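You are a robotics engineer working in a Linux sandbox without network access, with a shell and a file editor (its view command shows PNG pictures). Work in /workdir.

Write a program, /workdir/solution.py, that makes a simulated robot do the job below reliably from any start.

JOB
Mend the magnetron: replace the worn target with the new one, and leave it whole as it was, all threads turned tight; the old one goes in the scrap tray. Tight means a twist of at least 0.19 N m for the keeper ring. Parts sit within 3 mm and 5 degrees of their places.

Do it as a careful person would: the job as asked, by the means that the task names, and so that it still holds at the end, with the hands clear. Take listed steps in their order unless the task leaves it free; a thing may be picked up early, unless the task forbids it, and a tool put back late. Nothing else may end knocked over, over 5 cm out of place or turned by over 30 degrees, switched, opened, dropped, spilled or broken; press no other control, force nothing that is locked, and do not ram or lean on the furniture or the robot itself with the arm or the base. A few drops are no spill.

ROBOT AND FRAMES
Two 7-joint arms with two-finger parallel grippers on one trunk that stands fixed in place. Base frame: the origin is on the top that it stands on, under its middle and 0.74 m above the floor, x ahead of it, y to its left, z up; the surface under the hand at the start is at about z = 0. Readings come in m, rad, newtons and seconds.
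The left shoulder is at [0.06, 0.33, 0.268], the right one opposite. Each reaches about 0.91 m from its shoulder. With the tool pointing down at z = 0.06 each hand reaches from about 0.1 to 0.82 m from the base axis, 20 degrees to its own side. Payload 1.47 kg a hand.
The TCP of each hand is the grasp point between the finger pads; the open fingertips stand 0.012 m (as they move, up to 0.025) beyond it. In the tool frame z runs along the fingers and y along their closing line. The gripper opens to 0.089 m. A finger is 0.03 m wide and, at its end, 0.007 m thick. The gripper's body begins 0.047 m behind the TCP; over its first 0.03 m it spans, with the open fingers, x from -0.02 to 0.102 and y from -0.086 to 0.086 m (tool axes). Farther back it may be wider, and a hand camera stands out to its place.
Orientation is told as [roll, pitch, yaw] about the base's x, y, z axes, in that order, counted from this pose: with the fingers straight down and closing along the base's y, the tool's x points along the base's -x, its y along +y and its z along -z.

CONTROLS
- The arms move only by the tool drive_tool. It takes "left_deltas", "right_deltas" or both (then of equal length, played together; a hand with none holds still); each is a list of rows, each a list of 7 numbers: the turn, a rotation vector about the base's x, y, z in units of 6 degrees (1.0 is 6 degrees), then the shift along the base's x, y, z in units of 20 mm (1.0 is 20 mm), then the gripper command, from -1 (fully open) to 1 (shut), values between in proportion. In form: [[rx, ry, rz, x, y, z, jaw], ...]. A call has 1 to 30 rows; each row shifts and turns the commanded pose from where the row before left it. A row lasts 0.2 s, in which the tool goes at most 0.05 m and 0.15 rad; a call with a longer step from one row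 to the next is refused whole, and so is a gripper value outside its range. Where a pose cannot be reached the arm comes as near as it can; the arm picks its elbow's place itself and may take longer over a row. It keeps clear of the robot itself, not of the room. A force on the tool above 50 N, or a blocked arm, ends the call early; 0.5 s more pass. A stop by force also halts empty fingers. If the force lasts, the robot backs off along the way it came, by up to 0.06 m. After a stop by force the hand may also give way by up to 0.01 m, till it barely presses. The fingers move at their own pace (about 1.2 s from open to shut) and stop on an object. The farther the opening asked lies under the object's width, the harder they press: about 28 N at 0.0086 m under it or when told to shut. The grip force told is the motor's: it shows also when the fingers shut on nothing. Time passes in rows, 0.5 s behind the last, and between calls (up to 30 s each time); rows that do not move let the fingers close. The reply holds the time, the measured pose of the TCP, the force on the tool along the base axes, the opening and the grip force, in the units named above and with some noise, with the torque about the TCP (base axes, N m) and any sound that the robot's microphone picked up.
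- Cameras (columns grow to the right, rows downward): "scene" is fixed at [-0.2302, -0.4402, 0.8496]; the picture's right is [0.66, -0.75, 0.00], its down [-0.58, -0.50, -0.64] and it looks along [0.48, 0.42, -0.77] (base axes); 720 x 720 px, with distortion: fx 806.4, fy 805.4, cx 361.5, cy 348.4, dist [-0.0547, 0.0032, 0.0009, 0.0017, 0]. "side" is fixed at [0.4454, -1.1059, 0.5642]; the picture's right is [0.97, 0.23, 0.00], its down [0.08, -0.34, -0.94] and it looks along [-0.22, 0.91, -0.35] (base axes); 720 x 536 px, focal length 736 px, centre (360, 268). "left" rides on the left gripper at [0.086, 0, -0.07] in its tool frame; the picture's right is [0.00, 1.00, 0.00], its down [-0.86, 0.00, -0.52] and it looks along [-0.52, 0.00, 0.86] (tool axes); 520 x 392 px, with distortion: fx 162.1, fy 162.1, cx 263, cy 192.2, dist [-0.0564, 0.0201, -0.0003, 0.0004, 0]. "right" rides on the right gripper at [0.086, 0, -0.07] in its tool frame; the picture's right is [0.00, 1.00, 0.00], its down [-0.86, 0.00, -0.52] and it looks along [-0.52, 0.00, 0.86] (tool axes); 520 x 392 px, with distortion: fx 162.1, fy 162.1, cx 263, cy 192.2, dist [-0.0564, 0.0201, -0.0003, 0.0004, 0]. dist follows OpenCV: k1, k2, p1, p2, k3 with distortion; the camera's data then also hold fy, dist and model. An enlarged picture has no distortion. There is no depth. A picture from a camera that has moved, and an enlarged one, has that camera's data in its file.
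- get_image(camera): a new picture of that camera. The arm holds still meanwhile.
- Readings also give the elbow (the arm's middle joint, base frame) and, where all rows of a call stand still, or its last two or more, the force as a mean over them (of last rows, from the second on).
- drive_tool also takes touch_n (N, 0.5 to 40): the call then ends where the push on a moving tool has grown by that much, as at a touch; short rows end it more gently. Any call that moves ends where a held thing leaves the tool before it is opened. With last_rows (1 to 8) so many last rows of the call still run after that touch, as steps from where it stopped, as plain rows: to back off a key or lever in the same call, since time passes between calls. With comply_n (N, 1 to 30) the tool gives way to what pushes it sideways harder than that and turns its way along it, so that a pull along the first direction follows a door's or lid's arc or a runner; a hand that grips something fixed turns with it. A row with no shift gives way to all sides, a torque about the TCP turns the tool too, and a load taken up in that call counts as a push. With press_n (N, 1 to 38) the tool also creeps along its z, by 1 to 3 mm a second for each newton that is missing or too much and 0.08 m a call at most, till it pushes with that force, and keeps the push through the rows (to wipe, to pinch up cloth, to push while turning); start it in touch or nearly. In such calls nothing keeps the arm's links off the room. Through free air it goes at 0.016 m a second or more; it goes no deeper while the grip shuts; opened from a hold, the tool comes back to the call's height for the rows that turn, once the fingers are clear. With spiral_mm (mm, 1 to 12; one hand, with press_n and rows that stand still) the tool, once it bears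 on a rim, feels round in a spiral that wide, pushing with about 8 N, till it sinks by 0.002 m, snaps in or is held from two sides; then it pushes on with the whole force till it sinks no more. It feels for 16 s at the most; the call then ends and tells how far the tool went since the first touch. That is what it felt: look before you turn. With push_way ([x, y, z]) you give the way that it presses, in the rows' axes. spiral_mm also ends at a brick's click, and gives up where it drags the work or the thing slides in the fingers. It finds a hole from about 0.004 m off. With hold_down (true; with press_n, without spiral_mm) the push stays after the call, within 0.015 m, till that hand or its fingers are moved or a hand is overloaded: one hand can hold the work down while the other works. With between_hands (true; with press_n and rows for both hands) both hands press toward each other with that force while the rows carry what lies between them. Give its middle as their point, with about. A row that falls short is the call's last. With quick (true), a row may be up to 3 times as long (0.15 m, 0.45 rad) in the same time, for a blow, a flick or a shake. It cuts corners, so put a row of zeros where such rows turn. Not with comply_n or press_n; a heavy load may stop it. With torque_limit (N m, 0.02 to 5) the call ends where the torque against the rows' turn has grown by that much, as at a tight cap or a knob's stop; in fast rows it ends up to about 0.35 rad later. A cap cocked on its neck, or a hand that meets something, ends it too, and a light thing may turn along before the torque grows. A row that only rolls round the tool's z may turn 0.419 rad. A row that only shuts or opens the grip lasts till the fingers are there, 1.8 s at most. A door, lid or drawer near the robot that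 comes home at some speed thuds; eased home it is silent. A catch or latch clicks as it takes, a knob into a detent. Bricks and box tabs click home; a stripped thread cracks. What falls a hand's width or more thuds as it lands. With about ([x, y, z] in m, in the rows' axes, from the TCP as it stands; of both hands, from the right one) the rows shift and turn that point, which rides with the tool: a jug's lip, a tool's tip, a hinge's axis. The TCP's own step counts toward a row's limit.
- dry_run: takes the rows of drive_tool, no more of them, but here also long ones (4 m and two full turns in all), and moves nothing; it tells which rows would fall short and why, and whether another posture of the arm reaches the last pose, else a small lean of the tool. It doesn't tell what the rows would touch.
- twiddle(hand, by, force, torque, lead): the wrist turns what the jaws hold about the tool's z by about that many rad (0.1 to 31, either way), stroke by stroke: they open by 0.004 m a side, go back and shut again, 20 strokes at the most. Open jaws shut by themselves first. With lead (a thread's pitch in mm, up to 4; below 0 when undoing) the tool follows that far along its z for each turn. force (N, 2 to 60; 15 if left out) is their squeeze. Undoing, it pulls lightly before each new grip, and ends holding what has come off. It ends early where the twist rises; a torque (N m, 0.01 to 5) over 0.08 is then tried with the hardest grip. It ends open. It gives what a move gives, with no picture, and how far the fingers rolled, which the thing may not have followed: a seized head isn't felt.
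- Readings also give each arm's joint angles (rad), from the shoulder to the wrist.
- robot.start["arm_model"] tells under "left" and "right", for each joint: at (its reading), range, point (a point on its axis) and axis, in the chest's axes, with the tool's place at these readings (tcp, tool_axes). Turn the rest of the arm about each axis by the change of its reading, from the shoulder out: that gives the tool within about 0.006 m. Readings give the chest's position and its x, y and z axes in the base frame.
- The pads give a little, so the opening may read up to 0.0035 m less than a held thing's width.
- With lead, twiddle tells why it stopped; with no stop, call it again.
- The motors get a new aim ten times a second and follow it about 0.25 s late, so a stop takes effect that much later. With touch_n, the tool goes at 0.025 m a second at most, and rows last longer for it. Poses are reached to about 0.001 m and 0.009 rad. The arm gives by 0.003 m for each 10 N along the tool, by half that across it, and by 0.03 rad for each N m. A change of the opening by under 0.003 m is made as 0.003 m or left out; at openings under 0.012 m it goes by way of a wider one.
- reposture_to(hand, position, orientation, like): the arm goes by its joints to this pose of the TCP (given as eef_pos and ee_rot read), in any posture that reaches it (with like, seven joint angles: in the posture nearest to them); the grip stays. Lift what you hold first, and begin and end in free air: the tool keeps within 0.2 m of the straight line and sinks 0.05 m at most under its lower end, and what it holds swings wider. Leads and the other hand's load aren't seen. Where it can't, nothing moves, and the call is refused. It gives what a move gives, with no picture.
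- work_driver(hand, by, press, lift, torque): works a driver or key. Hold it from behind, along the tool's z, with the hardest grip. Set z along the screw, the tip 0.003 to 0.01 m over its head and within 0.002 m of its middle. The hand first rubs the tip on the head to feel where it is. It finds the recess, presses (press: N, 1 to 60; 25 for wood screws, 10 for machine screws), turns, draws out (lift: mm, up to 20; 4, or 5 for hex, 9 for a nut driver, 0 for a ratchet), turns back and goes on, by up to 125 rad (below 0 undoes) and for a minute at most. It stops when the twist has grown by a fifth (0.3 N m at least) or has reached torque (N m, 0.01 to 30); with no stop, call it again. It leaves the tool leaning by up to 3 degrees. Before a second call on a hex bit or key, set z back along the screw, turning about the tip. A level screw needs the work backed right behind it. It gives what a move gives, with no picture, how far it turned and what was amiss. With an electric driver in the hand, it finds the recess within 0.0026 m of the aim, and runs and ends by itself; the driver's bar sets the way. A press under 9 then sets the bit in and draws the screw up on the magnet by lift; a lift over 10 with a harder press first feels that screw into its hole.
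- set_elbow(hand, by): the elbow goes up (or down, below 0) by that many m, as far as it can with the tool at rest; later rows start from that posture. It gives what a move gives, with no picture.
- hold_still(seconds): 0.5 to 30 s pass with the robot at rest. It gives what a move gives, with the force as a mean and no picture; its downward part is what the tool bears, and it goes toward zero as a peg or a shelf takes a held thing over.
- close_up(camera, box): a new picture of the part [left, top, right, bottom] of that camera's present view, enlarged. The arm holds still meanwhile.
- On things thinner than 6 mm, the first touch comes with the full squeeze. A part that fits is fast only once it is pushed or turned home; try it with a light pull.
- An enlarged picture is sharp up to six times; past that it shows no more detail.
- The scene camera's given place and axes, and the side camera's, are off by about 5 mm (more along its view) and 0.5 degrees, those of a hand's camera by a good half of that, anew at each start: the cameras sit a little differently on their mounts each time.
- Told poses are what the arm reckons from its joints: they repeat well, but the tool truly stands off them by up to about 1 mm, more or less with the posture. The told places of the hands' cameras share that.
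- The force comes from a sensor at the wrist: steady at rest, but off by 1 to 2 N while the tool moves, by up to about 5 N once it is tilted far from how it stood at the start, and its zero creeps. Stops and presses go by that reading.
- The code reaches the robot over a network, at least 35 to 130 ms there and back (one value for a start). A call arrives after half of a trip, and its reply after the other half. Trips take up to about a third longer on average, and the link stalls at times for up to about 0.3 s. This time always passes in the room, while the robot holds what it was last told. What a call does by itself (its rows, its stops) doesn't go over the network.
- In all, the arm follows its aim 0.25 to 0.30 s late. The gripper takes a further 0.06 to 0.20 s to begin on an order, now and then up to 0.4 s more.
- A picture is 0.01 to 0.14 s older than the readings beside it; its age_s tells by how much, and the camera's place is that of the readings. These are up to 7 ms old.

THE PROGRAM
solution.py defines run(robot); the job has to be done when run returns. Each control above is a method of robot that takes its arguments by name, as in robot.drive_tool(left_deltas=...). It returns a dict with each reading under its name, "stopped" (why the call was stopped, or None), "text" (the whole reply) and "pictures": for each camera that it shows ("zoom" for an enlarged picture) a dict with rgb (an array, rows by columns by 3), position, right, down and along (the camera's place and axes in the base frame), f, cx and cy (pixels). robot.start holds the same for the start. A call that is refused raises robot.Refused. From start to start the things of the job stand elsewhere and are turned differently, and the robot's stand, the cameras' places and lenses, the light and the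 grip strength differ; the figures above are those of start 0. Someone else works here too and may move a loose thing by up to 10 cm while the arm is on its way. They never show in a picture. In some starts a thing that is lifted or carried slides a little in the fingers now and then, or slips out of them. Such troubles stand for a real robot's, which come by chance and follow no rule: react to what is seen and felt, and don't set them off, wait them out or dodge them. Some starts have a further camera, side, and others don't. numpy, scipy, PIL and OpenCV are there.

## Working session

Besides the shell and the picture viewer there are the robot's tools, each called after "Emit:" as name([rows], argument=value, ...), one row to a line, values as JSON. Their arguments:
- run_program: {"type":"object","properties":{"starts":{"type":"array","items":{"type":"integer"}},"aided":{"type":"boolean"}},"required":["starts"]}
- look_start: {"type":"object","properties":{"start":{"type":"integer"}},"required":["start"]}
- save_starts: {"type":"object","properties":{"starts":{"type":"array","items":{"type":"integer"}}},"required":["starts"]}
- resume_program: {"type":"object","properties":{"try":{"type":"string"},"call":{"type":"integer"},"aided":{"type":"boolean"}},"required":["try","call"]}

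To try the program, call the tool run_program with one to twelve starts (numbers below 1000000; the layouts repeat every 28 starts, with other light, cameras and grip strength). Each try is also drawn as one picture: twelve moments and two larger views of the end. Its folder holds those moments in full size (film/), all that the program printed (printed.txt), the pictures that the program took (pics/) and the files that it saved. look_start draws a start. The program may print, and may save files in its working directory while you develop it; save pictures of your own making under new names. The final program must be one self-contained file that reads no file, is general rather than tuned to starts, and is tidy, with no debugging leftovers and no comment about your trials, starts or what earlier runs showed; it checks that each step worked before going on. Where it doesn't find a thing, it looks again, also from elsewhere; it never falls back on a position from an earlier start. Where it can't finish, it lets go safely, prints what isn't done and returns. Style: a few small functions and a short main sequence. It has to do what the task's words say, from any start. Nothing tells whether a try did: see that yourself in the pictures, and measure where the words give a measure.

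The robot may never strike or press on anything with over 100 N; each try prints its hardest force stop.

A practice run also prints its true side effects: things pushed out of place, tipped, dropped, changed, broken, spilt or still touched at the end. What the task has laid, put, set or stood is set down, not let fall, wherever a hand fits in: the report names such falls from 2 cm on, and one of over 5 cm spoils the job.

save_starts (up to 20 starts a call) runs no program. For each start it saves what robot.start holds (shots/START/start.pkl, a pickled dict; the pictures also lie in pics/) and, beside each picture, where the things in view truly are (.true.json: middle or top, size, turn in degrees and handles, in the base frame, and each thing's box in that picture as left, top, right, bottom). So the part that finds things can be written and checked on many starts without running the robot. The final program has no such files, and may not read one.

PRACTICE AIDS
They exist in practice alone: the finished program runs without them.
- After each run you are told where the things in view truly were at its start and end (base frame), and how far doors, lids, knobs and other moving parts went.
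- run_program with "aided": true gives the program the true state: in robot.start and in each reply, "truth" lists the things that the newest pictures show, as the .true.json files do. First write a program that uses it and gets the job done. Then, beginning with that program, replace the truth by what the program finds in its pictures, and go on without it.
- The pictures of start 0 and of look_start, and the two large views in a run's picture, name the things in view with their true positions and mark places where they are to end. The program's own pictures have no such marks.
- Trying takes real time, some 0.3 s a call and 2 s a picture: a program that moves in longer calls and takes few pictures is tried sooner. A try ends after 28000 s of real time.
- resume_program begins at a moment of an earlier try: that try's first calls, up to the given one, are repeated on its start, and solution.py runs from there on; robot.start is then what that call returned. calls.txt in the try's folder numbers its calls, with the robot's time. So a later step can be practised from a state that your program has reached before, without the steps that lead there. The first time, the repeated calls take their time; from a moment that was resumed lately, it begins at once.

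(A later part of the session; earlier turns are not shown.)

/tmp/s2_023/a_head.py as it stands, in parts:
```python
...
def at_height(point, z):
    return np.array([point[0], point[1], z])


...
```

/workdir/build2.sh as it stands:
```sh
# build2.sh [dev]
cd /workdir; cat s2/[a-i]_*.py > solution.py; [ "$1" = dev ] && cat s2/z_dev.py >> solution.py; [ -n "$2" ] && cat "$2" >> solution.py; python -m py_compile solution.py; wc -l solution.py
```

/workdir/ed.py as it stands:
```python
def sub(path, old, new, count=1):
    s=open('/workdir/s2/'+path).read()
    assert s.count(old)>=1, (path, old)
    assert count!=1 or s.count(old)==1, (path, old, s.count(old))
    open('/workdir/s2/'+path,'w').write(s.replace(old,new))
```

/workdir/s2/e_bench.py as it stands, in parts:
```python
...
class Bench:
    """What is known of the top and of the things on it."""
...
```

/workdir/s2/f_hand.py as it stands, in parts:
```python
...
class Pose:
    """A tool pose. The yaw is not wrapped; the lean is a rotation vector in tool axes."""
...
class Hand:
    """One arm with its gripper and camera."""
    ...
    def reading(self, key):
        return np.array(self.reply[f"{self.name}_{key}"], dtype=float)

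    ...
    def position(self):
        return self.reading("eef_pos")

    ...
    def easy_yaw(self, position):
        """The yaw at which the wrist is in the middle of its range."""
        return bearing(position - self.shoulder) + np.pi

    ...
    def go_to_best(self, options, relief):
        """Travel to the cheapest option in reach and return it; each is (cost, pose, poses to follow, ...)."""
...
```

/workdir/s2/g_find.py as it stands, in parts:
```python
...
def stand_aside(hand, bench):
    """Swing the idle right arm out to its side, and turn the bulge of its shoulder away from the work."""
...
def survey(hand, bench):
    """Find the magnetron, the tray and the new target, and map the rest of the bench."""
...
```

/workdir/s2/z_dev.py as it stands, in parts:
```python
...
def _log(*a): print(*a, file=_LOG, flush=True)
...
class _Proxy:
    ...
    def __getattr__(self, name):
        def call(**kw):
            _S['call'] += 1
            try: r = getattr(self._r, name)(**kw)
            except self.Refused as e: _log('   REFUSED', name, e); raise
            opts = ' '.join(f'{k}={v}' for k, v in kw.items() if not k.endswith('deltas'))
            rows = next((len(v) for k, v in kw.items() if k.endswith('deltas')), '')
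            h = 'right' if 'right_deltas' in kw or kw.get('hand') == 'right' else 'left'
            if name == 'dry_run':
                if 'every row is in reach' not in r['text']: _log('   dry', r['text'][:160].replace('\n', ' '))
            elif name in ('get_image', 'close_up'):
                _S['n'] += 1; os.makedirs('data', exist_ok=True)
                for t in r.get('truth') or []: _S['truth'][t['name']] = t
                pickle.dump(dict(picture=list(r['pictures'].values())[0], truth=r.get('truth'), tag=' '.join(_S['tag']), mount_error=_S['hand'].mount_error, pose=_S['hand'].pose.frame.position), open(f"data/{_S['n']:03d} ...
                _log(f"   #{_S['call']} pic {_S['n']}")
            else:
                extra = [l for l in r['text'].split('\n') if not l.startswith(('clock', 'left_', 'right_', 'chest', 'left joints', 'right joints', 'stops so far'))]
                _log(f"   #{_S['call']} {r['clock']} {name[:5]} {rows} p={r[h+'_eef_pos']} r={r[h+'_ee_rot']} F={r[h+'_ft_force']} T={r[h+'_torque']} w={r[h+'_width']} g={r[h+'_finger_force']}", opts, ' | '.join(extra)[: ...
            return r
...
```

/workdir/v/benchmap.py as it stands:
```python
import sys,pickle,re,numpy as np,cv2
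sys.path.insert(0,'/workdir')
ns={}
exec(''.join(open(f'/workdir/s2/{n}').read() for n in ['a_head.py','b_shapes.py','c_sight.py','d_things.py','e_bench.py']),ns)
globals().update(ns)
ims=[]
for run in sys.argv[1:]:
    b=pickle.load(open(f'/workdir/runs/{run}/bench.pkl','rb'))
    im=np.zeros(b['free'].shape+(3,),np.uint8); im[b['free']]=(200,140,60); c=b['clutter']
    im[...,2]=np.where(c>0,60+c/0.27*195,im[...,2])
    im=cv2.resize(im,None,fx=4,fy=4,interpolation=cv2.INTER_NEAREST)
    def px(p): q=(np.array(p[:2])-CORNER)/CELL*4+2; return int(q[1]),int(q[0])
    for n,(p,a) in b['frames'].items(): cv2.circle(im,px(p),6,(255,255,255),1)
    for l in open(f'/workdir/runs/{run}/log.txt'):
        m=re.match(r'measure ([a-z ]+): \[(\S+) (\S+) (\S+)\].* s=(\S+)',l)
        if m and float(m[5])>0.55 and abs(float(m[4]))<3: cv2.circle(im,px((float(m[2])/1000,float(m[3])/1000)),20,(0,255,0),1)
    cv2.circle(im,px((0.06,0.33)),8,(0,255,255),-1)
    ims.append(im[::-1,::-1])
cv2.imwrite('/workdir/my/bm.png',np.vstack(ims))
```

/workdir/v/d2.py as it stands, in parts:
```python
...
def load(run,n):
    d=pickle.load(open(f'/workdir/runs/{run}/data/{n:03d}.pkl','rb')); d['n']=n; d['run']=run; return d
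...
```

```bash
cd /workdir && sed -n '505,530p;690,790p' runs/024_start66/log.txt | cut -c1-300; sed -n '1085,1102p' runs/024_start66/log.txt | cut -c1-260; grep -n "" runs/024_start66/calls.txt | sed -n '1,5p'
```

```text
   #320 588.2 drive 9 p=[0.3516, -0.1936, 0.0603] r=[0.002, -0.45, 1.222] F=[-1.0, 0.5, -1.1] T=[-0.05, -0.15, -0.04] w=0.0511 g=27.8  
== take_off keeper ring > pick > check_hold
   #321 pic 51
measure keeper ring: [350.4 -195.7 48.5] tilt 180.0 turn 156.9 s=0.67 d=(-0.1 0.6 -0.7) | true [0.351, -0.196, 0.041] z[0.033, 0.048] yaw 94.0 tilt 180
== take_off keeper ring > park
== take_off keeper ring > park > put
   #323 592.9 drive 17 p=[0.3018, -0.1354, 0.0603] r=[-0.002, 1.103, 1.744] F=[-0.6, 0.0, -0.7] T=[0.09, -0.07, 0.05] w=0.0511 g=27.5  
chose cost 0.55 strain 0.01 of 11 at [ 0.302  -0.1359  0.0237] yaw 1.75 lean [ 0.   1.1 -0. ]
== take_off keeper ring > park > put > check_hold
   #324 pic 52
measure keeper ring: [303.7 -148.0 63.7] tilt 91.0 turn -9.8 s=0.67 d=(0.2 -0.9 1.2) | true [0.305, -0.155, 0.062] z[0.029, 0.096] yaw -172.0 tilt 91
   #325 594.0 drive 1 p=[0.3018, -0.1344, 0.0608] r=[-0.002, 1.103, 1.744] F=[-0.4, 0.0, -0.6] T=[0.11, -0.06, 0.04] w=0.0511 g=26.9  
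   #326 595.2 drive 2 p=[0.3008, -0.1346, 0.0604] r=[-0.002, 1.103, 1.744] F=[-0.5, 0.1, -0.7] T=[0.08, -0.06, 0.03] w=0.0511 g=27.7  
   #327 596.2 drive 2 p=[0.3019, -0.1359, 0.0602] r=[-0.002, 1.103, 1.744] F=[-0.6, 0.1, -0.8] T=[0.08, -0.07, 0.06] w=0.0511 g=27.1  
   #328 597.3 drive 2 p=[0.3018, -0.1345, 0.0599] r=[-0.002, 1.103, 1.744] F=[-0.6, 0.0, -1.0] T=[0.05, -0.07, 0.06] w=0.0511 g=27.7  
   #329 598.4 drive 2 p=[0.3018, -0.1346, 0.0599] r=[-0.002, 1.103, 1.744] F=[-0.6, 0.0, -1.1] T=[0.05, -0.07, 0.05] w=0.0511 g=27.8  
   #330 602.7 drive 20 p=[0.302, -0.1355, 0.0277] r=[-0.002, 1.099, 1.744] F=[0.2, -1.6, 0.3] T=[0.18, -0.04, 0.01] w=0.0511 g=27.3 touch_n=4 stopped in row 19 (left hand): the force on the tool changed by as much as was asked; the commanded pose now lies on the row's line, as far along as the tool 
== take_off keeper ring > park > put > release [305.0 -155.0 0.0] tilt 0.0 turn 159.4
   #331 604.2 drive 2 p=[0.3018, -0.1353, 0.0277] r=[-0.002, 1.099, 1.744] F=[-0.5, 0.0, 0.1] T=[0.08, -0.06, 0.04] w=0.0625 g=0.1  
   #332 606.1 drive 6 p=[0.3017, -0.1351, 0.0971] r=[-0.002, 1.1, 1.742] F=[-0.4, 0.0, 0.0] T=[0.08, -0.05, 0.03] w=0.0625 g=0.2  
   #333 pic 53
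measure keeper ring: [307.9 -153.0 26.6] tilt 91.2 turn -9.8 s=0.13 d=(4.0 -4.9 -0.2) | true [0.305, -0.155, 0.062] z[0.029, 0.096] yaw -172.0 tilt 91
== take_off keeper ring > find keeper ring
   #335 610.6 drive 17 p=[0.3046, -0.1551, 0.2104] r=[0.003, 0.002, 0.836] F=[-0.5, 0.3, -0.1] T=[-0.04, -0.07, 0.01] w=0.0887 g=0.1  
   #336 611.8 set_e  p=[0.3048, -0.1552, 0.2103] r=[0.003, 0.004, 0.836] F=[-0.5, 0.5, 0.0] T=[-0.07, -0.07, 0.01] w=0.0887 g=0.1 hand=left by=0.3 left hand out of reach, approached as far as the arm can: row 1
chose cost 0.00 strain 0.02 of 143 at [ 0.3053 -0.1555  0.21  ] yaw 0.84 lean [0. 0. 0.]
!! screw_on Mishap it has to be set upright first
== empty_hand
   #424 748.8 hold_  p=[0.3166, -0.1792, 0.0596] r=[0.004, -0.45, 1.224] F=[-1.4, 0.4, -1.1] T=[-0.02, -0.2, -0.06] w=0.0511 g=27.6 seconds=0.5 
   #425 749.9 hold_  p=[0.3166, -0.1792, 0.0596] r=[0.004, -0.45, 1.224] F=[-1.4, 0.4, -1.1] T=[-0.03, -0.2, -0.06] w=0.0511 g=27.4 seconds=0.5 
== empty_hand > park
== empty_hand > park > put
   #427 754.2 drive 17 p=[0.301, -0.1357, 0.0601] r=[0.0, 1.101, 1.745] F=[-0.6, 0.0, -1.0] T=[0.07, -0.07, 0.06] w=0.0511 g=27.4  
chose cost 0.55 strain 0.01 of 11 at [ 0.3017 -0.1359  0.0236] yaw 1.75 lean [0.  1.1 0. ]
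== empty_hand > park > put > check_hold
   #428 pic 74
measure keeper ring: [302.9 -148.3 63.7] tilt 91.1 turn -9.7 s=0.68 d=(0.0 -1.0 0.9) | true [0.305, -0.155, 0.063] z[0.028, 0.098] yaw -171.0 tilt 91
   #429 755.3 drive 1 p=[0.301, -0.1347, 0.0601] r=[-0.002, 1.101, 1.744] F=[-0.8, -0.2, -1.0] T=[0.08, -0.08, 0.09] w=0.0511 g=27.3  
   #430 756.3 drive 2 p=[0.301, -0.1347, 0.0601] r=[0.0, 1.101, 1.744] F=[-0.8, -0.2, -1.0] T=[0.08, -0.08, 0.08] w=0.0511 g=27.7  
   #431 757.4 drive 2 p=[0.3022, -0.1346, 0.0605] r=[-0.002, 1.101, 1.744] F=[-0.9, -0.1, -0.9] T=[0.08, -0.09, 0.09] w=0.0511 g=26.9  
   #432 758.4 drive 2 p=[0.3021, -0.1346, 0.0604] r=[0.0, 1.101, 1.744] F=[-1.0, -0.2, -1.0] T=[0.08, -0.1, 0.11] w=0.0511 g=27.5  
   #433 759.5 drive 2 p=[0.3011, -0.1358, 0.0603] r=[0.0, 1.101, 1.744] F=[-0.9, -0.1, -1.0] T=[0.07, -0.09, 0.09] w=0.0511 g=27.7  
   #434 764.4 drive 20 p=[0.3008, -0.1396, 0.0473] r=[-0.016, 1.11, 1.726] F=[-0.9, -0.3, -1.2] T=[0.06, -0.08, 0.07] w=0.0511 g=27.0 touch_n=4 the left forearm leant on something, up to 56 N | hardest press of base, trunk or arm so far: 56 N | stopped in row 18 (left hand): the arm was blocked (for
   #435 765.8 drive 4 p=[0.3005, -0.1399, 0.06] r=[-0.016, 1.11, 1.726] F=[-0.7, -0.2, -0.8] T=[0.1, -0.07, 0.07] w=0.0511 g=27.3  hardest press of base, trunk or arm so far: 56 N
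!! put Mishap it does not go down
!! park Mishap it does not go down
!! empty_hand Mishap it does not go down
== empty_hand
   #436 766.9 hold_  p=[0.3005, -0.1399, 0.0598] r=[-0.016, 1.11, 1.726] F=[-0.7, -0.2, -0.8] T=[0.11, -0.07, 0.08] w=0.0511 g=26.6 seconds=0.5 hardest press of base, trunk or arm so far: 56 N
   #437 768.0 hold_  p=[0.3005, -0.1399, 0.0598] r=[-0.016, 1.11, 1.726] F=[-0.8, -0.3, -0.8] T=[0.12, -0.07, 0.08] w=0.0511 g=27.0 seconds=0.5 hardest press of base, trunk or arm so far: 56 N
== empty_hand > park
== empty_hand > park > put
   #439 771.9 drive 15 p=[0.3108, 0.1162, 0.0679] r=[-0.007, 1.11, 1.721] F=[-0.9, -0.3, -1.1] T=[0.08, -0.09, 0.09] w=0.0511 g=27.8  hardest press of base, trunk or arm so far: 56 N
chose cost 0.35 strain 0.01 of 15 at [0.3119 0.1201 0.0356] yaw 1.74 lean [ 0.   1.1 -0. ]
== empty_hand > park > put > check_hold
   #440 pic 75
measure keeper ring: [312.4 103.3 71.6] tilt 90.6 turn -10.5 s=0.72 d=(-0.1 -0.2 0.1) | true [0.314, 0.097, 0.071] z[0.036, 0.105] yaw -171.0 tilt 91
   #441 773.0 drive 1 p=[0.3106, 0.1159, 0.068] r=[-0.005, 1.11, 1.721] F=[-0.9, -0.3, -1.0] T=[0.08, -0.09, 0.1] w=0.0511 g=27.2  hardest press of base, trunk or arm so far: 56 N
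   #442 774.1 drive 2 p=[0.3117, 0.1207, 0.0683] r=[-0.005, 1.11, 1.723] F=[-0.8, -0.3, -0.9] T=[0.1, -0.09, 0.09] w=0.0511 g=27.0  hardest press of base, trunk or arm so far: 56 N
   #443 775.1 drive 2 p=[0.3126, 0.1204, 0.0684] r=[-0.007, 1.11, 1.721] F=[-0.8, -0.4, -0.8] T=[0.11, -0.08, 0.09] w=0.0511 g=27.2  hardest press of base, trunk or arm so far: 56 N
   #444 776.2 drive 2 p=[0.3126, 0.1204, 0.0684] r=[-0.007, 1.11, 1.721] F=[-0.9, -0.4, -0.9] T=[0.1, -0.09, 0.1] w=0.0511 g=27.4  hardest press of base, trunk or arm so far: 56 N
   #445 777.2 drive 2 p=[0.3115, 0.1207, 0.068] r=[-0.005, 1.11, 1.722] F=[-0.9, -0.2, -0.8] T=[0.1, -0.08, 0.09] w=0.0511 g=26.6  hardest press of base, trunk or arm so far: 56 N
   #446 781.8 drive 18 p=[0.3115, 0.1199, 0.035] r=[-0.004, 1.11, 1.724] F=[-0.3, -0.4, 0.9] T=[0.13, 0.0, 0.05] w=0.0511 g=26.9 touch_n=4 hardest press of base, trunk or arm so far: 56 N | stopped in row 18 (left hand): the force on the tool changed by as much as was asked; the commanded pose now l
== empty_hand > park > put > release [315.0 100.0 0.0] tilt 0.0 turn -9.5
   #447 783.0 drive 2 p=[0.3113, 0.1199, 0.0349] r=[-0.019, 1.11, 1.71] F=[-0.6, -0.2, -0.2] T=[0.07, -0.07, 0.06] w=0.0625 g=0.1  hardest press of base, trunk or arm so far: 56 N
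   #448 784.7 drive 5 p=[0.3113, 0.1202, 0.0969] r=[-0.019, 1.11, 1.71] F=[-0.7, -0.1, -0.2] T=[0.06, -0.08, 0.07] w=0.0625 g=0.1  hardest press of base, trunk or arm so far: 56 N
== screw_on keeper ring
== screw_on keeper ring > fit
== screw_on keeper ring > fit > pick
== screw_on keeper ring > fit > pick > approach
   #450 788.1 drive 11 p=[0.3132, 0.0935, 0.1001] r=[0.0, -0.152, 1.723] F=[-0.7, 0.4, -0.4] T=[-0.04, -0.1, 0.0] w=0.0625 g=0.0  hardest press of base, trunk or arm so far: 56 N
   #451 789.1 set_e  p=[0.3132, 0.0935, 0.099] r=[0.002, -0.153, 1.723] F=[-0.9, 0.2, -0.2] T=[-0.02, -0.12, 0.0] w=0.0625 g=0.1 hand=left by=0.3 left hand out of reach, approached as far as the arm can: row 1 | hardest press of base, trunk or arm so far: 56 N
chose cost 2.17 strain 0.01 of 446 at [0.3145 0.098  0.0362] yaw 1.73 lean [ 0.01 -0.16 -0.  ] [ 3.491 -0.16   0.   ]
   #452 pic 76
measure keeper ring: [312.5 106.3 26.1] tilt 89.9 turn -11.9 s=0.88 d=(-0.6 -0.7 -0.6) | true [0.314, 0.099, 0.026] z[-0.01, 0.061] yaw -172.0 tilt 90
== screw_on keeper ring > fit > pick > close_on
   #453 790.1 drive 1 p=[0.3123, 0.0925, 0.0989] r=[0.002, -0.153, 1.702] F=[-1.0, 0.3, -0.6] T=[-0.02, -0.13, 0.0] w=0.0625 g=0.0  hardest press of base, trunk or arm so far: 56 N
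   #454 791.2 drive 2 p=[0.3139, 0.0979, 0.0987] r=[0.002, -0.153, 1.702] F=[-1.1, 0.1, -0.3] T=[0.0, -0.15, 0.0] w=0.0625 g=0.0  hardest press of base, trunk or arm so far: 56 N
   #455 792.2 drive 2 p=[0.314, 0.0978, 0.0988] r=[0.0, -0.153, 1.702] F=[-1.1, 0.2, -0.3] T=[-0.02, -0.16, -0.01] w=0.0625 g=0.1  hardest press of base, trunk or arm so far: 56 N
   #456 793.3 drive 2 p=[0.3128, 0.0966, 0.0987] r=[0.002, -0.153, 1.702] F=[-1.0, 0.3, -0.2] T=[-0.04, -0.14, -0.01] w=0.0625 g=0.1  hardest press of base, trunk or arm so far: 56 N
   #457 794.3 drive 2 p=[0.3139, 0.0978, 0.0986] r=[0.002, -0.153, 1.702] F=[-0.9, 0.3, -0.3] T=[-0.03, -0.12, 0.0] w=0.0625 g=0.2  hardest press of base, trunk or arm so far: 56 N
   #458 798.2 drive 16 p=[0.3139, 0.0974, 0.0357] r=[0.002, -0.153, 1.702] F=[-0.8, 0.3, -0.4] T=[-0.02, -0.11, 0.01] w=0.0625 g=0.0 touch_n=4 hardest press of base, trunk or arm so far: 56 N
   #459 800.2 drive 2 p=[0.3139, 0.0974, 0.0359] r=[0.002, -0.153, 1.702] F=[-1.0, 0.2, 0.0] T=[-0.03, -0.11, 0.0] w=0.0508 g=27.4  hardest press of base, trunk or arm so far: 56 N
   #460 802.7 drive 9 p=[0.3143, 0.097, 0.0681] r=[0.002, -0.153, 1.702] F=[-0.8, 0.4, -1.2] T=[-0.04, -0.11, 0.0] w=0.0508 g=26.9  hardest press of base, trunk or arm so far: 56 N
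== screw_on keeper ring > fit > pick > check_hold
   #461 pic 77
measure keeper ring: [312.9 106.0 58.6] tilt 89.9 turn -11.9 s=0.75 d=(-0.0 0.1 0.3) | true [0.314, 0.099, 0.058] z[0.022, 0.093] yaw -171.0 tilt 89
!! fit Mishap it has to be set upright first
!! screw_on Mishap it has to be set upright first
== empty_hand
   #462 804.1 hold_  p=[0.3142, 0.0972, 0.0679] r=[0.002, -0.153, 1.702] F=[-0.9, 0.3, -1.1] T=[-0.03, -0.12, 0.0] w=0.0508 g=27.6 seconds=0.5 hardest press of base, trunk or arm so far: 56 N
   #463 805.2 hold_  p=[0.3142, 0.0972, 0.0679] r=[0.002, -0.153, 1.702] F=[-0.8, 0.3, -1.1] T=[-0.04, -0.12, 0.0] w=0.0508 g=27.4 seconds=0.5 hardest press of base, trunk or arm so far: 56 N
== empty_hand > park
== empty_hand > park > put
   #465 808.7 drive 13 p=[0.3241, 0.0642, 0.0568] r=[-0.014, 1.106, 1.508] F=[-0.7, -0.2, -0.9] T=[0.08, -0.07, 0.06] w=0.0508 g=27.4  hardest press of base, trunk or arm so far: 56 N
chose cost 0.49 strain 0.02 of 21 at [0.3255 0.0685 0.0237] yaw 1.53 lean [0.  1.1 0. ]
== empty_hand > park > put > check_hold
   #466 pic 78
measure keeper ring: [323.9 56.3 45.0] tilt 16.5 turn -22.4 s=0.87 d=(0.2 -1.7 -0.3) | true [0.324, 0.055, 0.051] z[0.034, 0.069] yaw -152.0 tilt 17
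   #467 809.8 drive 1 p=[0.3241, 0.0663, 0.0565] r=[-0.014, 1.105, 1.506] F=[-0.5, -0.1, -0.9] T=[0.09, -0.05, 0.04] w=0.0508 g=27.0  hardest press of base, trunk or arm so far: 56 N
   #468 810.9 drive 2 p=[0.3251, 0.0694, 0.0565] r=[-0.014, 1.105, 1.508] F=[-0.8, -0.4, -1.0] T=[0.08, -0.07, 0.08] w=0.0508 g=27.5  hardest press of base, trunk or arm so far: 56 N
   #469 811.9 drive 2 p=[0.3252, 0.0702, 0.0572] r=[-0.014, 1.105, 1.506] F=[-0.6, -0.4, -0.9] T=[0.1, -0.06, 0.05] w=0.0508 g=28.1  hardest press of base, trunk or arm so far: 56 N
   #470 814.4 drive 19 p=[0.3256, 0.07, 0.0412] r=[-0.012, 1.105, 1.508] F=[-0.6, -0.5, -0.9] T=[0.1, -0.06, 0.04] w=0.0508 g=26.9 touch_n=4 the left forearm leant on something, up to 23 N | hardest press of base, trunk or arm so far: 56 N | stopped in row 10 (left hand): the arm was blocked; the co
   #471 815.9 drive 4 p=[0.3255, 0.0696, 0.0569] r=[-0.014, 1.105, 1.506] F=[-0.6, -0.4, -1.2] T=[0.05, -0.06, 0.05] w=0.0508 g=27.6  hardest press of base, trunk or arm so far: 56 N
!! put Mishap it does not go down
!! park Mishap it does not go down
!! empty_hand Mishap it does not go down
== empty_hand
   #472 817.0 hold_  p=[0.3257, 0.0695, 0.0568] r=[-0.014, 1.105, 1.506] F=[-0.5, -0.3, -1.3] T=[0.04, -0.05, 0.04] w=0.0508 g=27.7 seconds=0.5 hardest press of base, trunk or arm so far: 56 N
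   #473 818.1 hold_  p=[0.3257, 0.0695, 0.0568] r=[-0.014, 1.105, 1.506] F=[-0.5, -0.3, -1.2] T=[0.06, -0.05, 0.04] w=0.0508 g=26.9 seconds=0.5 hardest press of base, trunk or arm so far: 56 N
== empty_hand > park
== empty_hand > park > put
   #475 820.3 drive 7 p=[0.3281, 0.1556, 0.0572] r=[-0.025, 1.103, 1.66] F=[-0.7, -0.3, -0.9] T=[0.09, -0.06, 0.07] w=0.0508 g=27.3  hardest press of base, trunk or arm so far: 56 N
chose cost 0.52 strain 0.02 of 16 at [0.3288 0.16   0.0236] yaw 1.69 lean [-0.   1.1 -0. ]
== empty_hand > park > put > check_hold
   #476 pic 79
measure keeper ring: [329.0 147.8 44.9] tilt 16.6 turn -13.1 s=0.85 d=(-0.2 -0.0 -0.5) | true [0.329, 0.146, 0.052] z[0.034, 0.069] yaw -143.0 tilt 17
   #477 821.5 drive 1 p=[0.3281, 0.1554, 0.0572] r=[-0.025, 1.103, 1.66] F=[-0.7, -0.2, -0.9] T=[0.08, -0.07, 0.07] w=0.0508 g=27.5  hardest press of base, trunk or arm so far: 56 N
   #478 822.5 drive 2 p=[0.3288, 0.1599, 0.0569] r=[-0.025, 1.103, 1.66] F=[-1.0, -0.5, -1.2] T=[0.06, -0.09, 0.11] w=0.0508 g=27.4  hardest press of base, trunk or arm so far: 56 N
   #479 827.0 drive 18 p=[0.3293, 0.1597, 0.0239] r=[-0.025, 1.103, 1.66] F=[-0.8, -0.5, 0.1] T=[0.07, -0.06, 0.11] w=0.0508 g=27.8 touch_n=4 hardest press of base, trunk or arm so far: 56 N | stopped in row 18 (left hand): the force on the tool changed by as much as was asked; the commanded pose no
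== empty_hand > park > put > release [330.0 150.0 0.0] tilt 0.0 turn -22.5
   #480 828.4 drive 2 p=[0.3293, 0.1597, 0.0238] r=[-0.023, 1.103, 1.66] F=[-0.8, -0.3, -0.2] T=[0.08, -0.08, 0.09] w=0.0619 g=0.1  hardest press of base, trunk or arm so far: 56 N
   #481 830.1 drive 5 p=[0.3288, 0.1597, 0.0706] r=[-0.023, 1.103, 1.66] F=[-0.7, -0.3, -0.5] T=[0.02, -0.08, 0.07] w=0.0619 g=0.0  hardest press of base, trunk or arm so far: 56 N
== screw_on keeper ring
== screw_on keeper ring > fit
== screw_on keeper ring > fit > pick
== screw_on keeper ring > fit > pick > approach
== press_on shutter > fit > pick
== press_on shutter > fit > pick > approach
   #714 1165.0 drive 16 p=[0.3952, 0.1634, 0.0736] r=[-0.004, 0.002, 3.137] F=[-0.6, 0.3, -0.4] T=[-0.04, -0.08, 0.02] w=0.0324 g=0.1  hardest press of base, trunk or arm so far: 56 N
   #715 1166.2 set_e  p=[0.3953, 0.1632, 0.0739] r=[-0.002, 0.002, 3.135] F=[-0.6, 0.6, -0.4] T=[-0.06, -0.08, 0.02] w=0.0324 g=0.0 hand=left by=0.3 left hand out of reach, approached as far as the arm can: row 1 | hardest press of base, trunk or arm so far: 5
chose cost 0.01 strain 0.01 of 95 at [0.3956 0.163  0.042 ] yaw 3.14 lean [ 0. -0. -0.] [3.142 0.    0.   ]
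   #716 pic 105
measure shutter: [395.7 163.3 -0.2] tilt 0.3 turn 89.9 s=0.86 d=(0.0 0.1 0.1) | true [0.396, 0.204, 0.015] z[0.0, 0.03] yaw -90.0 tilt 0
== press_on shutter > fit > pick > close_on
   #717 1167.3 drive 1 p=[0.3953, 0.163, 0.0738] r=[-0.004, 0.002, 3.135] F=[-0.6, 0.5, -0.5] T=[-0.06, -0.07, 0.02] w=0.0324 g=0.1  hardest press of base, trunk or arm so far: 56 N
   #718 1169.5 drive 8 p=[0.3957, 0.1635, 0.0419] r=[-0.005, 0.0, -3.138] F=[-0.6, 0.5, -0.3] T=[-0.06, -0.08, 0.02] w=0.0324 g=0.1 touch_n=4 hardest press of base, trunk or arm so far: 56 N
   #719 1171.2 drive 2 p=[0.3958, 0.1635, 0.042] r=[-0.005, 0.0, -3.14] F=[-0.3, 0.3, -0.3] T=[-0.01, -0.07, 0.0] w=0.022 g=28.3  hardest press of base, trunk or arm so far: 56 N
   #720 1173.7 drive 9 p=[0.3955, 0.1632, 0.0752] r=[-0.004, 0.0, -3.14] F=[-0.5, 0.5, -1.2] T=[-0.09, -0.06, 0.02] w=0.022 g=27.9  hardest press of base, trunk or arm so far: 56 N
== press_on shutter > fit > pick > check_hold
   #721 pic 106
measure shutter: [395.2 163.1 33.1] tilt 0.3 turn 89.8 s=0.85 d=(-0.1 0.1 0.1) | true [0.396, 0.204, 0.048] z[0.033, 0.063] yaw -90.0 tilt 0
== press_on shutter > fit > put
   dry left hand would fall short: row 6, 7, 8, 9, 10, 11 (row 6: the arm would meet the robot's body; short by 0.007 m and 0.0 rad; another posture of the arm reaches
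!! put Mishap the hand cannot get there
1:1 6.9 s drive_tool
2:2 8.7 s drive_tool
3:3 10.2 s set_elbow
4:4 11.8 s reposture_to
5:5 12.1 s dry_run
```

```bash
cd /workdir && python - <<'E'
import pickle,numpy as np
np.set_printoptions(precision=3,suppress=True)
st=pickle.load(open('shots/0/start.pkl','rb'))
m=st['arm_model']['left']
for k in m: print(k, np.array(m[k]))
E
python - <<'E'
import sys; sys.path.insert(0,'/workdir')
from ed import sub
sub('z_dev.py', """g={r[h+'_finger_force']}", opts""", """g={r[h+'_finger_force']} q={[round(v, 1) for v in r[h+'_joint angles']]} e={r[h+'_elbow'][2]:.2f}", opts""")
E
cat exp.py | head -30; grep -n "elbow" runs/024_start66/log.txt | wc -l; python v/benchmap.py 024_start66
```

```text
at [ 1.069 -0.423 -0.4    2.102 -0.161  1.435 -2.414]
range [[-3.054  3.054]
 [-2.025  2.059]
 [-3.054  3.054]
 [-0.052  3.159]
 [-3.054  3.054]
 [-1.658  3.107]
 [-3.054  3.054]]
point [[0.06  0.33  0.   ]
 [0.06  0.33  0.   ]
 [0.002 0.435 0.267]
 [0.041 0.407 0.287]
 [0.312 0.185 0.316]
 [0.312 0.185 0.316]
 [0.369 0.134 0.219]]
axis [[ 0.     0.    -1.   ]
 [ 0.877  0.481  0.   ]
 [ 0.198 -0.36  -0.912]
 [ 0.637  0.754 -0.16 ]
 [-0.743  0.656  0.136]
 [ 0.662  0.75  -0.001]
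 [ 0.001  0.     1.   ]]
slides [False False False False False False False]
tcp [0.368 0.134 0.069]
tool_axes [[-1.    -0.004  0.001]
 [-0.004  1.     0.   ]
 [-0.001  0.    -1.   ]]
KEYS=[[0.3683, 0.1344], [0.3811, 0.0899], [0.441, 0.1435], [0.4258, 0.1821], [0.3679, 0.1347], [0.3806, 0.0917]]

import pickle
def trace(*a): pass
HARD=[(0.067,-0.162),(0.07,-0.175),(0.173,-0.243),(0.207,-0.378),(0.242,-0.319),(0.139,-0.171),(0.16,-0.17),(0.16,-0.236)]
def elbow(h,by):
    t=h.reply['clock']; h.reply=h.robot.set_elbow(hand=h.name,by=by)
    print('  elbow',by,h.reading('joint angles'),h.reading('elbow'),round(h.reply['clock']-t,1),np.round(1000*(h.position-h.aim.position),1),[l for l in h.reply['text'].split('\n') if not l.startswith(('clock','left','right','chest'))])
def code(t): 
    c='.' if 'every row' in t else 'b' if "robot's body" in t else 'a' if 'other arm' in t else 's' if 'itself' in t else 'r'
    return c.upper() if 'another posture' in t else c
def yaws(hand,p,H=0.175):
    s=''
    for rel in np.radians(np.arange(30,331,30)):
        goal=hand.stance(p,bearing(p-hand.shoulder)+rel)
        try: s+=code(hand.robot.dry_run(**hand.rows(hand.route(goal,H)))['text'])
        except hand.robot.Refused as e: s+='!'
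    return s
def park(idle,az,r=0.52,z=0.34):
    out=idle.side*az
    idle.travel(Pose(at_height(idle.shoulder+r*heading(out),z),idle.aim.yaw+out-bearing(idle.position-idle.shoulder)),z)
    elbow(idle,0.3)
def run(robot):
    k=int(np.argmin([apart(q,robot.start['left_eef_pos']) for q in KEYS]))
    L,R=Hand(robot,'left'),Hand(robot,'right')
    if k<3:
        park(R,[1.57,1.57,1.0][k])
        if k==1: park(R,2.3)
        L.opening=0.054
        p=np.array([0.28,0.0,0.31]); L.travel(L.stance(p,bearing(p-L.shoulder)+np.pi),0.31); L.move(L.aim.at(0.175)); elbow(L,0.3)
0
```

```bash
cd /workdir && cat > exp_lean.py <<'E'


def _st(hand): return f"q={np.round(hand.reading('joint angles'),2)} e={np.round(hand.reading('elbow'),2)}"
def _run(robot):
    hand, bench = Hand(robot, "left"), Bench()
    stand_aside(Hand(robot, "right"), bench)
    survey(hand, bench)
    variant = int(robot.start['pictures']['left']['rgb'][::7, ::7].sum())
    relief = bench.relief()
    for p in ([0.30, -0.135], [0.32, 0.1]):
        p = at_height(p, 0.15)
        for rel in (-2.2, -1.5, -0.75, 0, 0.75, 1.5, 2.2):
            yaw = hand.easy_yaw(p) + rel
            for lean in (-0.45, 1.1, 'e', 0.0):
                try:
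                    if lean == 'e':
                        t = hand.reply['clock']; hand.reply = robot.set_elbow(hand='left', by=0.3)
                        _log('EXP   elbow', _st(hand), np.round(1000 * (hand.position - hand.aim.position), 1), round(hand.reply['clock'] - t, 1))
                    else:
                        hand.go_to_best([(0, Pose(p, yaw, np.array([0, lean, 0])), [])], relief)
                        _log('EXP', p[:2], 'rel', rel, 'lean', lean, round(hand.position[2], 2), _st(hand))
                except Mishap as e: _log('EXP', p[:2], rel, lean, e)
E
sh build2.sh dev exp_lean.py
```

```text
1486 solution.py
```

Emit:
run_program(starts=[66], aided=true)

```text
start 66: the program ran to its end; ended at 240 s after 143 calls; force stops 0; side effects: none; picture: runs/025_start66/film.png
truly, at the start (base frame, m): new target middle [0.249, -0.22, 0.029], turned -103.0 degrees; chimney middle [0.21, -0.02, 0.087], turned -90.0 degrees; ground shield middle [0.21, -0.02, 0.057], turned -90.0 degrees; shutter middle [0.21, -0.045, 0.116], turned -90.0 degrees; head scrap top [0.215, 0.18, 0.004], turned -90.0 degrees; leaflet middle [0.53, -0.113, 0.133], turned -91.0 degrees; target stand middle [0.249, -0.22, 0.013], turned -103.0 degrees; scrap tray middle [0.215, 0.18, 0.013], turned -90.0 degrees; wash bottle middle [0.517, -0.586, 0.115], turned 60.0 degrees
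truly, at the end (base frame, m): new target middle [0.249, -0.22, 0.029], turned -103.0 degrees; chimney middle [0.21, -0.02, 0.087], turned -90.0 degrees; ground shield middle [0.21, -0.02, 0.057], turned -90.0 degrees; shutter middle [0.21, -0.045, 0.116], turned -90.0 degrees; head scrap top [0.215, 0.18, 0.004], turned -90.0 degrees; scrap tray middle [0.215, 0.18, 0.013], turned -90.0 degrees; leaflet middle [0.53, -0.113, 0.133], turned -91.0 degrees; target stand middle [0.249, -0.22, 0.013], turned -103.0 degrees; glove box middle [0.515, 0.4, 0.035], turned -86.0 degrees
```

```bash
cd /workdir && grep "^EXP\|dry" runs/025_start66/log.txt | cut -c1-200
```

```text
EXP [ 0.3   -0.135] rel -2.2 lean -0.45 0.15 q=[ 1.18  0.16  0.03  2.17 -0.64  0.7  -1.61] e=[0.1  0.24 0.55]
EXP [ 0.3   -0.135] rel -2.2 lean 1.1 0.22 q=[ 0.68  0.99  0.24  0.84  0.56  2.15 -2.28] e=[0.26 0.15 0.39]
EXP   elbow q=[ 0.68  0.99  0.24  0.84  0.56  2.15 -2.28] e=[0.26 0.15 0.39] [0.2 0.  0. ] 1.0
EXP [ 0.3   -0.135] rel -2.2 lean 0.0 0.15 q=[ 1.05  0.26  0.05  1.95 -0.01  0.93 -2.19] e=[0.12 0.22 0.54]
EXP [ 0.3   -0.135] rel -1.5 lean -0.45 0.15 q=[ 1.32  0.34 -0.06  1.86 -0.47  1.1  -1.08] e=[0.1  0.19 0.53]
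EXP [ 0.3   -0.135] rel -1.5 lean 1.1 0.22 q=[ 0.62  0.43  0.09  1.78  0.97  1.52 -2.26] e=[0.19 0.23 0.51]
EXP   elbow q=[ 0.62  0.43  0.09  1.78  0.97  1.52 -2.26] e=[0.19 0.23 0.51] [-0.5 -0.3 -0.4] 0.9
EXP [ 0.3   -0.135] rel -1.5 lean 0.0 0.15 q=[ 1.09  0.26  0.    1.95 -0.01  0.94 -1.49] e=[0.12 0.22 0.54]
EXP [ 0.3   -0.135] rel -0.75 lean -0.45 0.15 q=[ 1.34  0.55 -0.17  1.52 -0.19  1.44 -0.61] e=[0.11 0.14 0.49]
EXP [ 0.3   -0.135] rel -0.75 lean 1.1 0.15 q=[ 0.81  0.17  0.02  2.35  1.72  0.87 -2.44] e=[0.13 0.26 0.55]
EXP   elbow q=[ 0.81  0.17  0.02  2.35  1.72  0.87 -2.44] e=[0.13 0.26 0.55] [ 0.3 -0.4  0.1] 0.9
EXP [ 0.3   -0.135] rel -0.75 lean 0.0 0.15 q=[ 1.21  0.26 -0.12  1.95  0.04  0.94 -0.78] e=[0.11 0.21 0.54]
EXP [ 0.3   -0.135] rel 0 lean -0.45 0.15 q=[ 1.23  0.65 -0.19  1.34  0.09  1.62 -0.06] e=[0.14 0.13 0.47]
EXP [ 0.3   -0.135] rel 0 lean 1.1 0.15 q=[ 0.83  0.36  0.29  2.66  0.06 -0.98 -0.12] e=[0.15 0.21 0.52]
EXP   elbow q=[ 0.83  0.37  0.29  2.66  0.06 -0.98 -0.12] e=[0.15 0.21 0.52] [ 0.5 -0.6  0. ] 1.0
EXP [ 0.3   -0.135] rel 0 lean 0.0 0.15 q=[ 1.32  0.27 -0.25  1.94  0.08  0.95 -0.05] e=[0.1  0.21 0.54]
EXP [ 0.3   -0.135] rel 0.75 lean -0.45 0.15 q=[ 1.18  0.57 -0.27  1.49  0.38  1.5   0.47] e=[0.15 0.15 0.49]
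EXP [ 0.3   -0.135] rel 0.75 lean 1.1 0.16 q=[ 1.9   0.17 -0.56  2.36 -1.68  0.79  2.44] e=[0.06 0.23 0.55]
EXP   elbow q=[ 1.9   0.17 -0.56  2.36 -1.68  0.79  2.44] e=[0.06 0.23 0.55] [ 0.2 -0.4  0.2] 0.9
EXP [ 0.3   -0.135] rel 0.75 lean 0.0 0.15 q=[ 1.42  0.28 -0.35  1.94  0.12  0.95  0.67] e=[0.1  0.21 0.54]
EXP [ 0.3   -0.135] rel 1.5 lean -0.45 0.15 q=[ 1.27  0.37 -0.39  1.85  0.63  1.18  0.98] e=[0.12 0.19 0.52]
EXP [ 0.3   -0.135] rel 1.5 lean 1.1 0.15 q=[ 2.04  0.64 -0.68  1.83 -0.71  1.23  2.22] e=[-0.    0.13  0.48]
EXP   elbow q=[ 1.62  0.54 -0.16  1.81 -0.96  1.4   2.36] e=[0.06 0.13 0.49] [ 0.2 -0.3  0.4] 1.4
EXP [ 0.3   -0.135] rel 1.5 lean 0.0 0.15 q=[ 1.1   0.26 -0.    1.95  0.01  0.93  1.5 ] e=[0.12 0.22 0.54]
EXP [ 0.3   -0.135] rel 2.2 lean -0.45 0.15 q=[0.96 0.16 0.02 2.17 0.64 0.68 1.61] e=[0.11 0.25 0.55]
EXP [ 0.3   -0.135] rel 2.2 lean 1.1 0.15 q=[ 1.28  1.06  0.25  0.89 -0.82  2.15  2.52] e=[0.13 0.06 0.37]
EXP   elbow q=[ 1.28  1.06  0.25  0.89 -0.82  2.15  2.52] e=[0.13 0.06 0.37] [ 0.6 -0.5  0. ] 0.9
EXP [ 0.3   -0.135] rel 2.2 lean 0.0 0.15 q=[ 0.53  0.31  0.61  1.94 -0.22  0.95  2.35] e=[0.16 0.24 0.53]
EXP [0.32 0.1 ] rel -2.2 lean -0.45 0.15 q=[ 0.35 -0.51  0.58  2.8  -0.25  0.59 -1.83] e=[-0.05  0.34  0.55]
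EXP [0.32 0.1 ] rel -2.2 lean 1.1 0.19 q=[ 0.33  0.36  0.02  1.91  0.52  1.85 -2.69] e=[0.2  0.28 0.52]
EXP   elbow q=[ 0.33  0.36  0.02  1.91  0.52  1.85 -2.69] e=[0.2  0.28 0.52] [0.6 0.  0.2] 1.0
EXP [0.32 0.1 ] rel -2.2 lean 0.0 0.15 q=[ 0.49 -0.31  0.23  2.59  0.09  0.86 -2.27] e=[0.02 0.34 0.56]
EXP [0.32 0.1 ] rel -1.5 lean -0.45 0.15 q=[ 0.22 -0.27  0.73  2.52 -0.31  0.97 -1.1 ] e=[0.01 0.31 0.56]
EXP [0.32 0.1 ] rel -1.5 lean 1.1 0.15 q=[ 0.26  0.12 -0.1   2.4   0.92  1.46 -2.6 ] e=[0.14 0.31 0.55]
EXP   elbow q=[ 0.26  0.12 -0.1   2.4   0.92  1.45 -2.6 ] e=[0.14 0.31 0.55] [ 0.5 -0.7  0.1] 0.9
EXP [0.32 0.1 ] rel -1.5 lean 0.0 0.15 q=[ 0.36 -0.32  0.36  2.59  0.14  0.86 -1.62] e=[0.01 0.33 0.56]
EXP [0.32 0.1 ] rel -0.75 lean -0.45 0.15 q=[ 0.21 -0.01  0.67  2.27 -0.26  1.27 -0.47] e=[0.09 0.29 0.56]
EXP [0.32 0.1 ] rel -0.75 lean 1.1 0.15 q=[ 0.59 -0.37 -0.36  2.92  1.5   0.89 -2.48] e=[0.02 0.38 0.56]
EXP   elbow q=[ 0.59 -0.38 -0.36  2.92  1.5   0.89 -2.48] e=[0.02 0.38 0.56] [ 0.5 -0.2  0.4] 1.0
EXP [0.32 0.1 ] rel -0.75 lean 0.0 0.15 q=[ 0.26 -0.34  0.47  2.58  0.19  0.87 -0.9 ] e=[0.   0.32 0.56]
EXP [0.32 0.1 ] rel 0 lean -0.45 0.15 q=[ 0.12  0.08  0.61  2.17 -0.04  1.36  0.04] e=[0.12 0.29 0.56]
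EXP [0.32 0.1 ] rel 0 lean 1.1 0.15 q=[ 1.4  -0.98 -1.24  3.08 -2.8   0.52  1.9 ] e=[0.07 0.57 0.45]
EXP   elbow q=[ 1.04 -0.64 -0.49  3.03 -3.01  0.4   2.73] e=[0.01 0.46 0.53] [ 0.5 -0.4  0.6] 1.6
EXP [0.32 0.1 ] rel 0 lean 0.0 0.15 q=[ 1.3  -0.36 -0.57  2.58 -0.24  0.88  0.19] e=[0.07 0.4  0.56]
EXP [0.32 0.1 ] rel 0.75 lean -0.45 0.15 q=[ 1.23 -0.01 -0.66  2.27  0.26  1.27  0.47] e=[0.1  0.3  0.56]
EXP [0.32 0.1 ] rel 0.75 lean 1.1 0.15 q=[ 0.79 -0.39  0.42  2.92 -1.5   0.85  2.48] e=[-0.    0.36  0.56]
EXP   elbow q=[ 0.79 -0.39  0.42  2.92 -1.5   0.85  2.48] e=[-0.    0.36  0.56] [ 0.7 -0.1 -0.4] 1.0
EXP [0.32 0.1 ] rel 0.75 lean 0.0 0.15 q=[ 1.14 -0.33 -0.41  2.58 -0.17  0.87  0.89] e=[0.06 0.38 0.56]
EXP [0.32 0.1 ] rel 1.5 lean -0.45 0.15 q=[ 1.12 -0.24 -0.62  2.52  0.36  0.99  1.07] e=[0.08 0.37 0.56]
EXP [0.32 0.1 ] rel 1.5 lean 1.1 0.15 q=[ 1.07  0.12  0.22  2.4  -0.93  1.46  2.61] e=[0.09 0.25 0.55]
EXP   elbow q=[ 1.07  0.12  0.22  2.4  -0.93  1.46  2.61] e=[0.09 0.25 0.55] [ 0.2 -0.5  0.2] 1.0
EXP [0.32 0.1 ] rel 1.5 lean 0.0 0.15 q=[ 1.02 -0.32 -0.29  2.59 -0.11  0.86  1.59] e=[0.05 0.38 0.56]
EXP [0.32 0.1 ] rel 2.2 lean -0.45 0.15 q=[ 0.99 -0.47 -0.46  2.79  0.36  0.61  1.76] e=[0.03 0.42 0.55]
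EXP [0.32 0.1 ] rel 2.2 lean 1.1 0.15 q=[ 1.03  0.43  0.08  1.93 -0.53  1.79  2.77] e=[0.14 0.18 0.51]
EXP   elbow q=[ 1.03  0.43  0.08  1.93 -0.53  1.79  2.76] e=[0.14 0.18 0.51] [ 0.3 -0.2  0. ] 1.0
EXP [0.32 0.1 ] rel 2.2 lean 0.0 0.15 q=[ 0.82 -0.31 -0.1   2.6  -0.04  0.85  2.23] e=[0.04 0.36 0.56]
```

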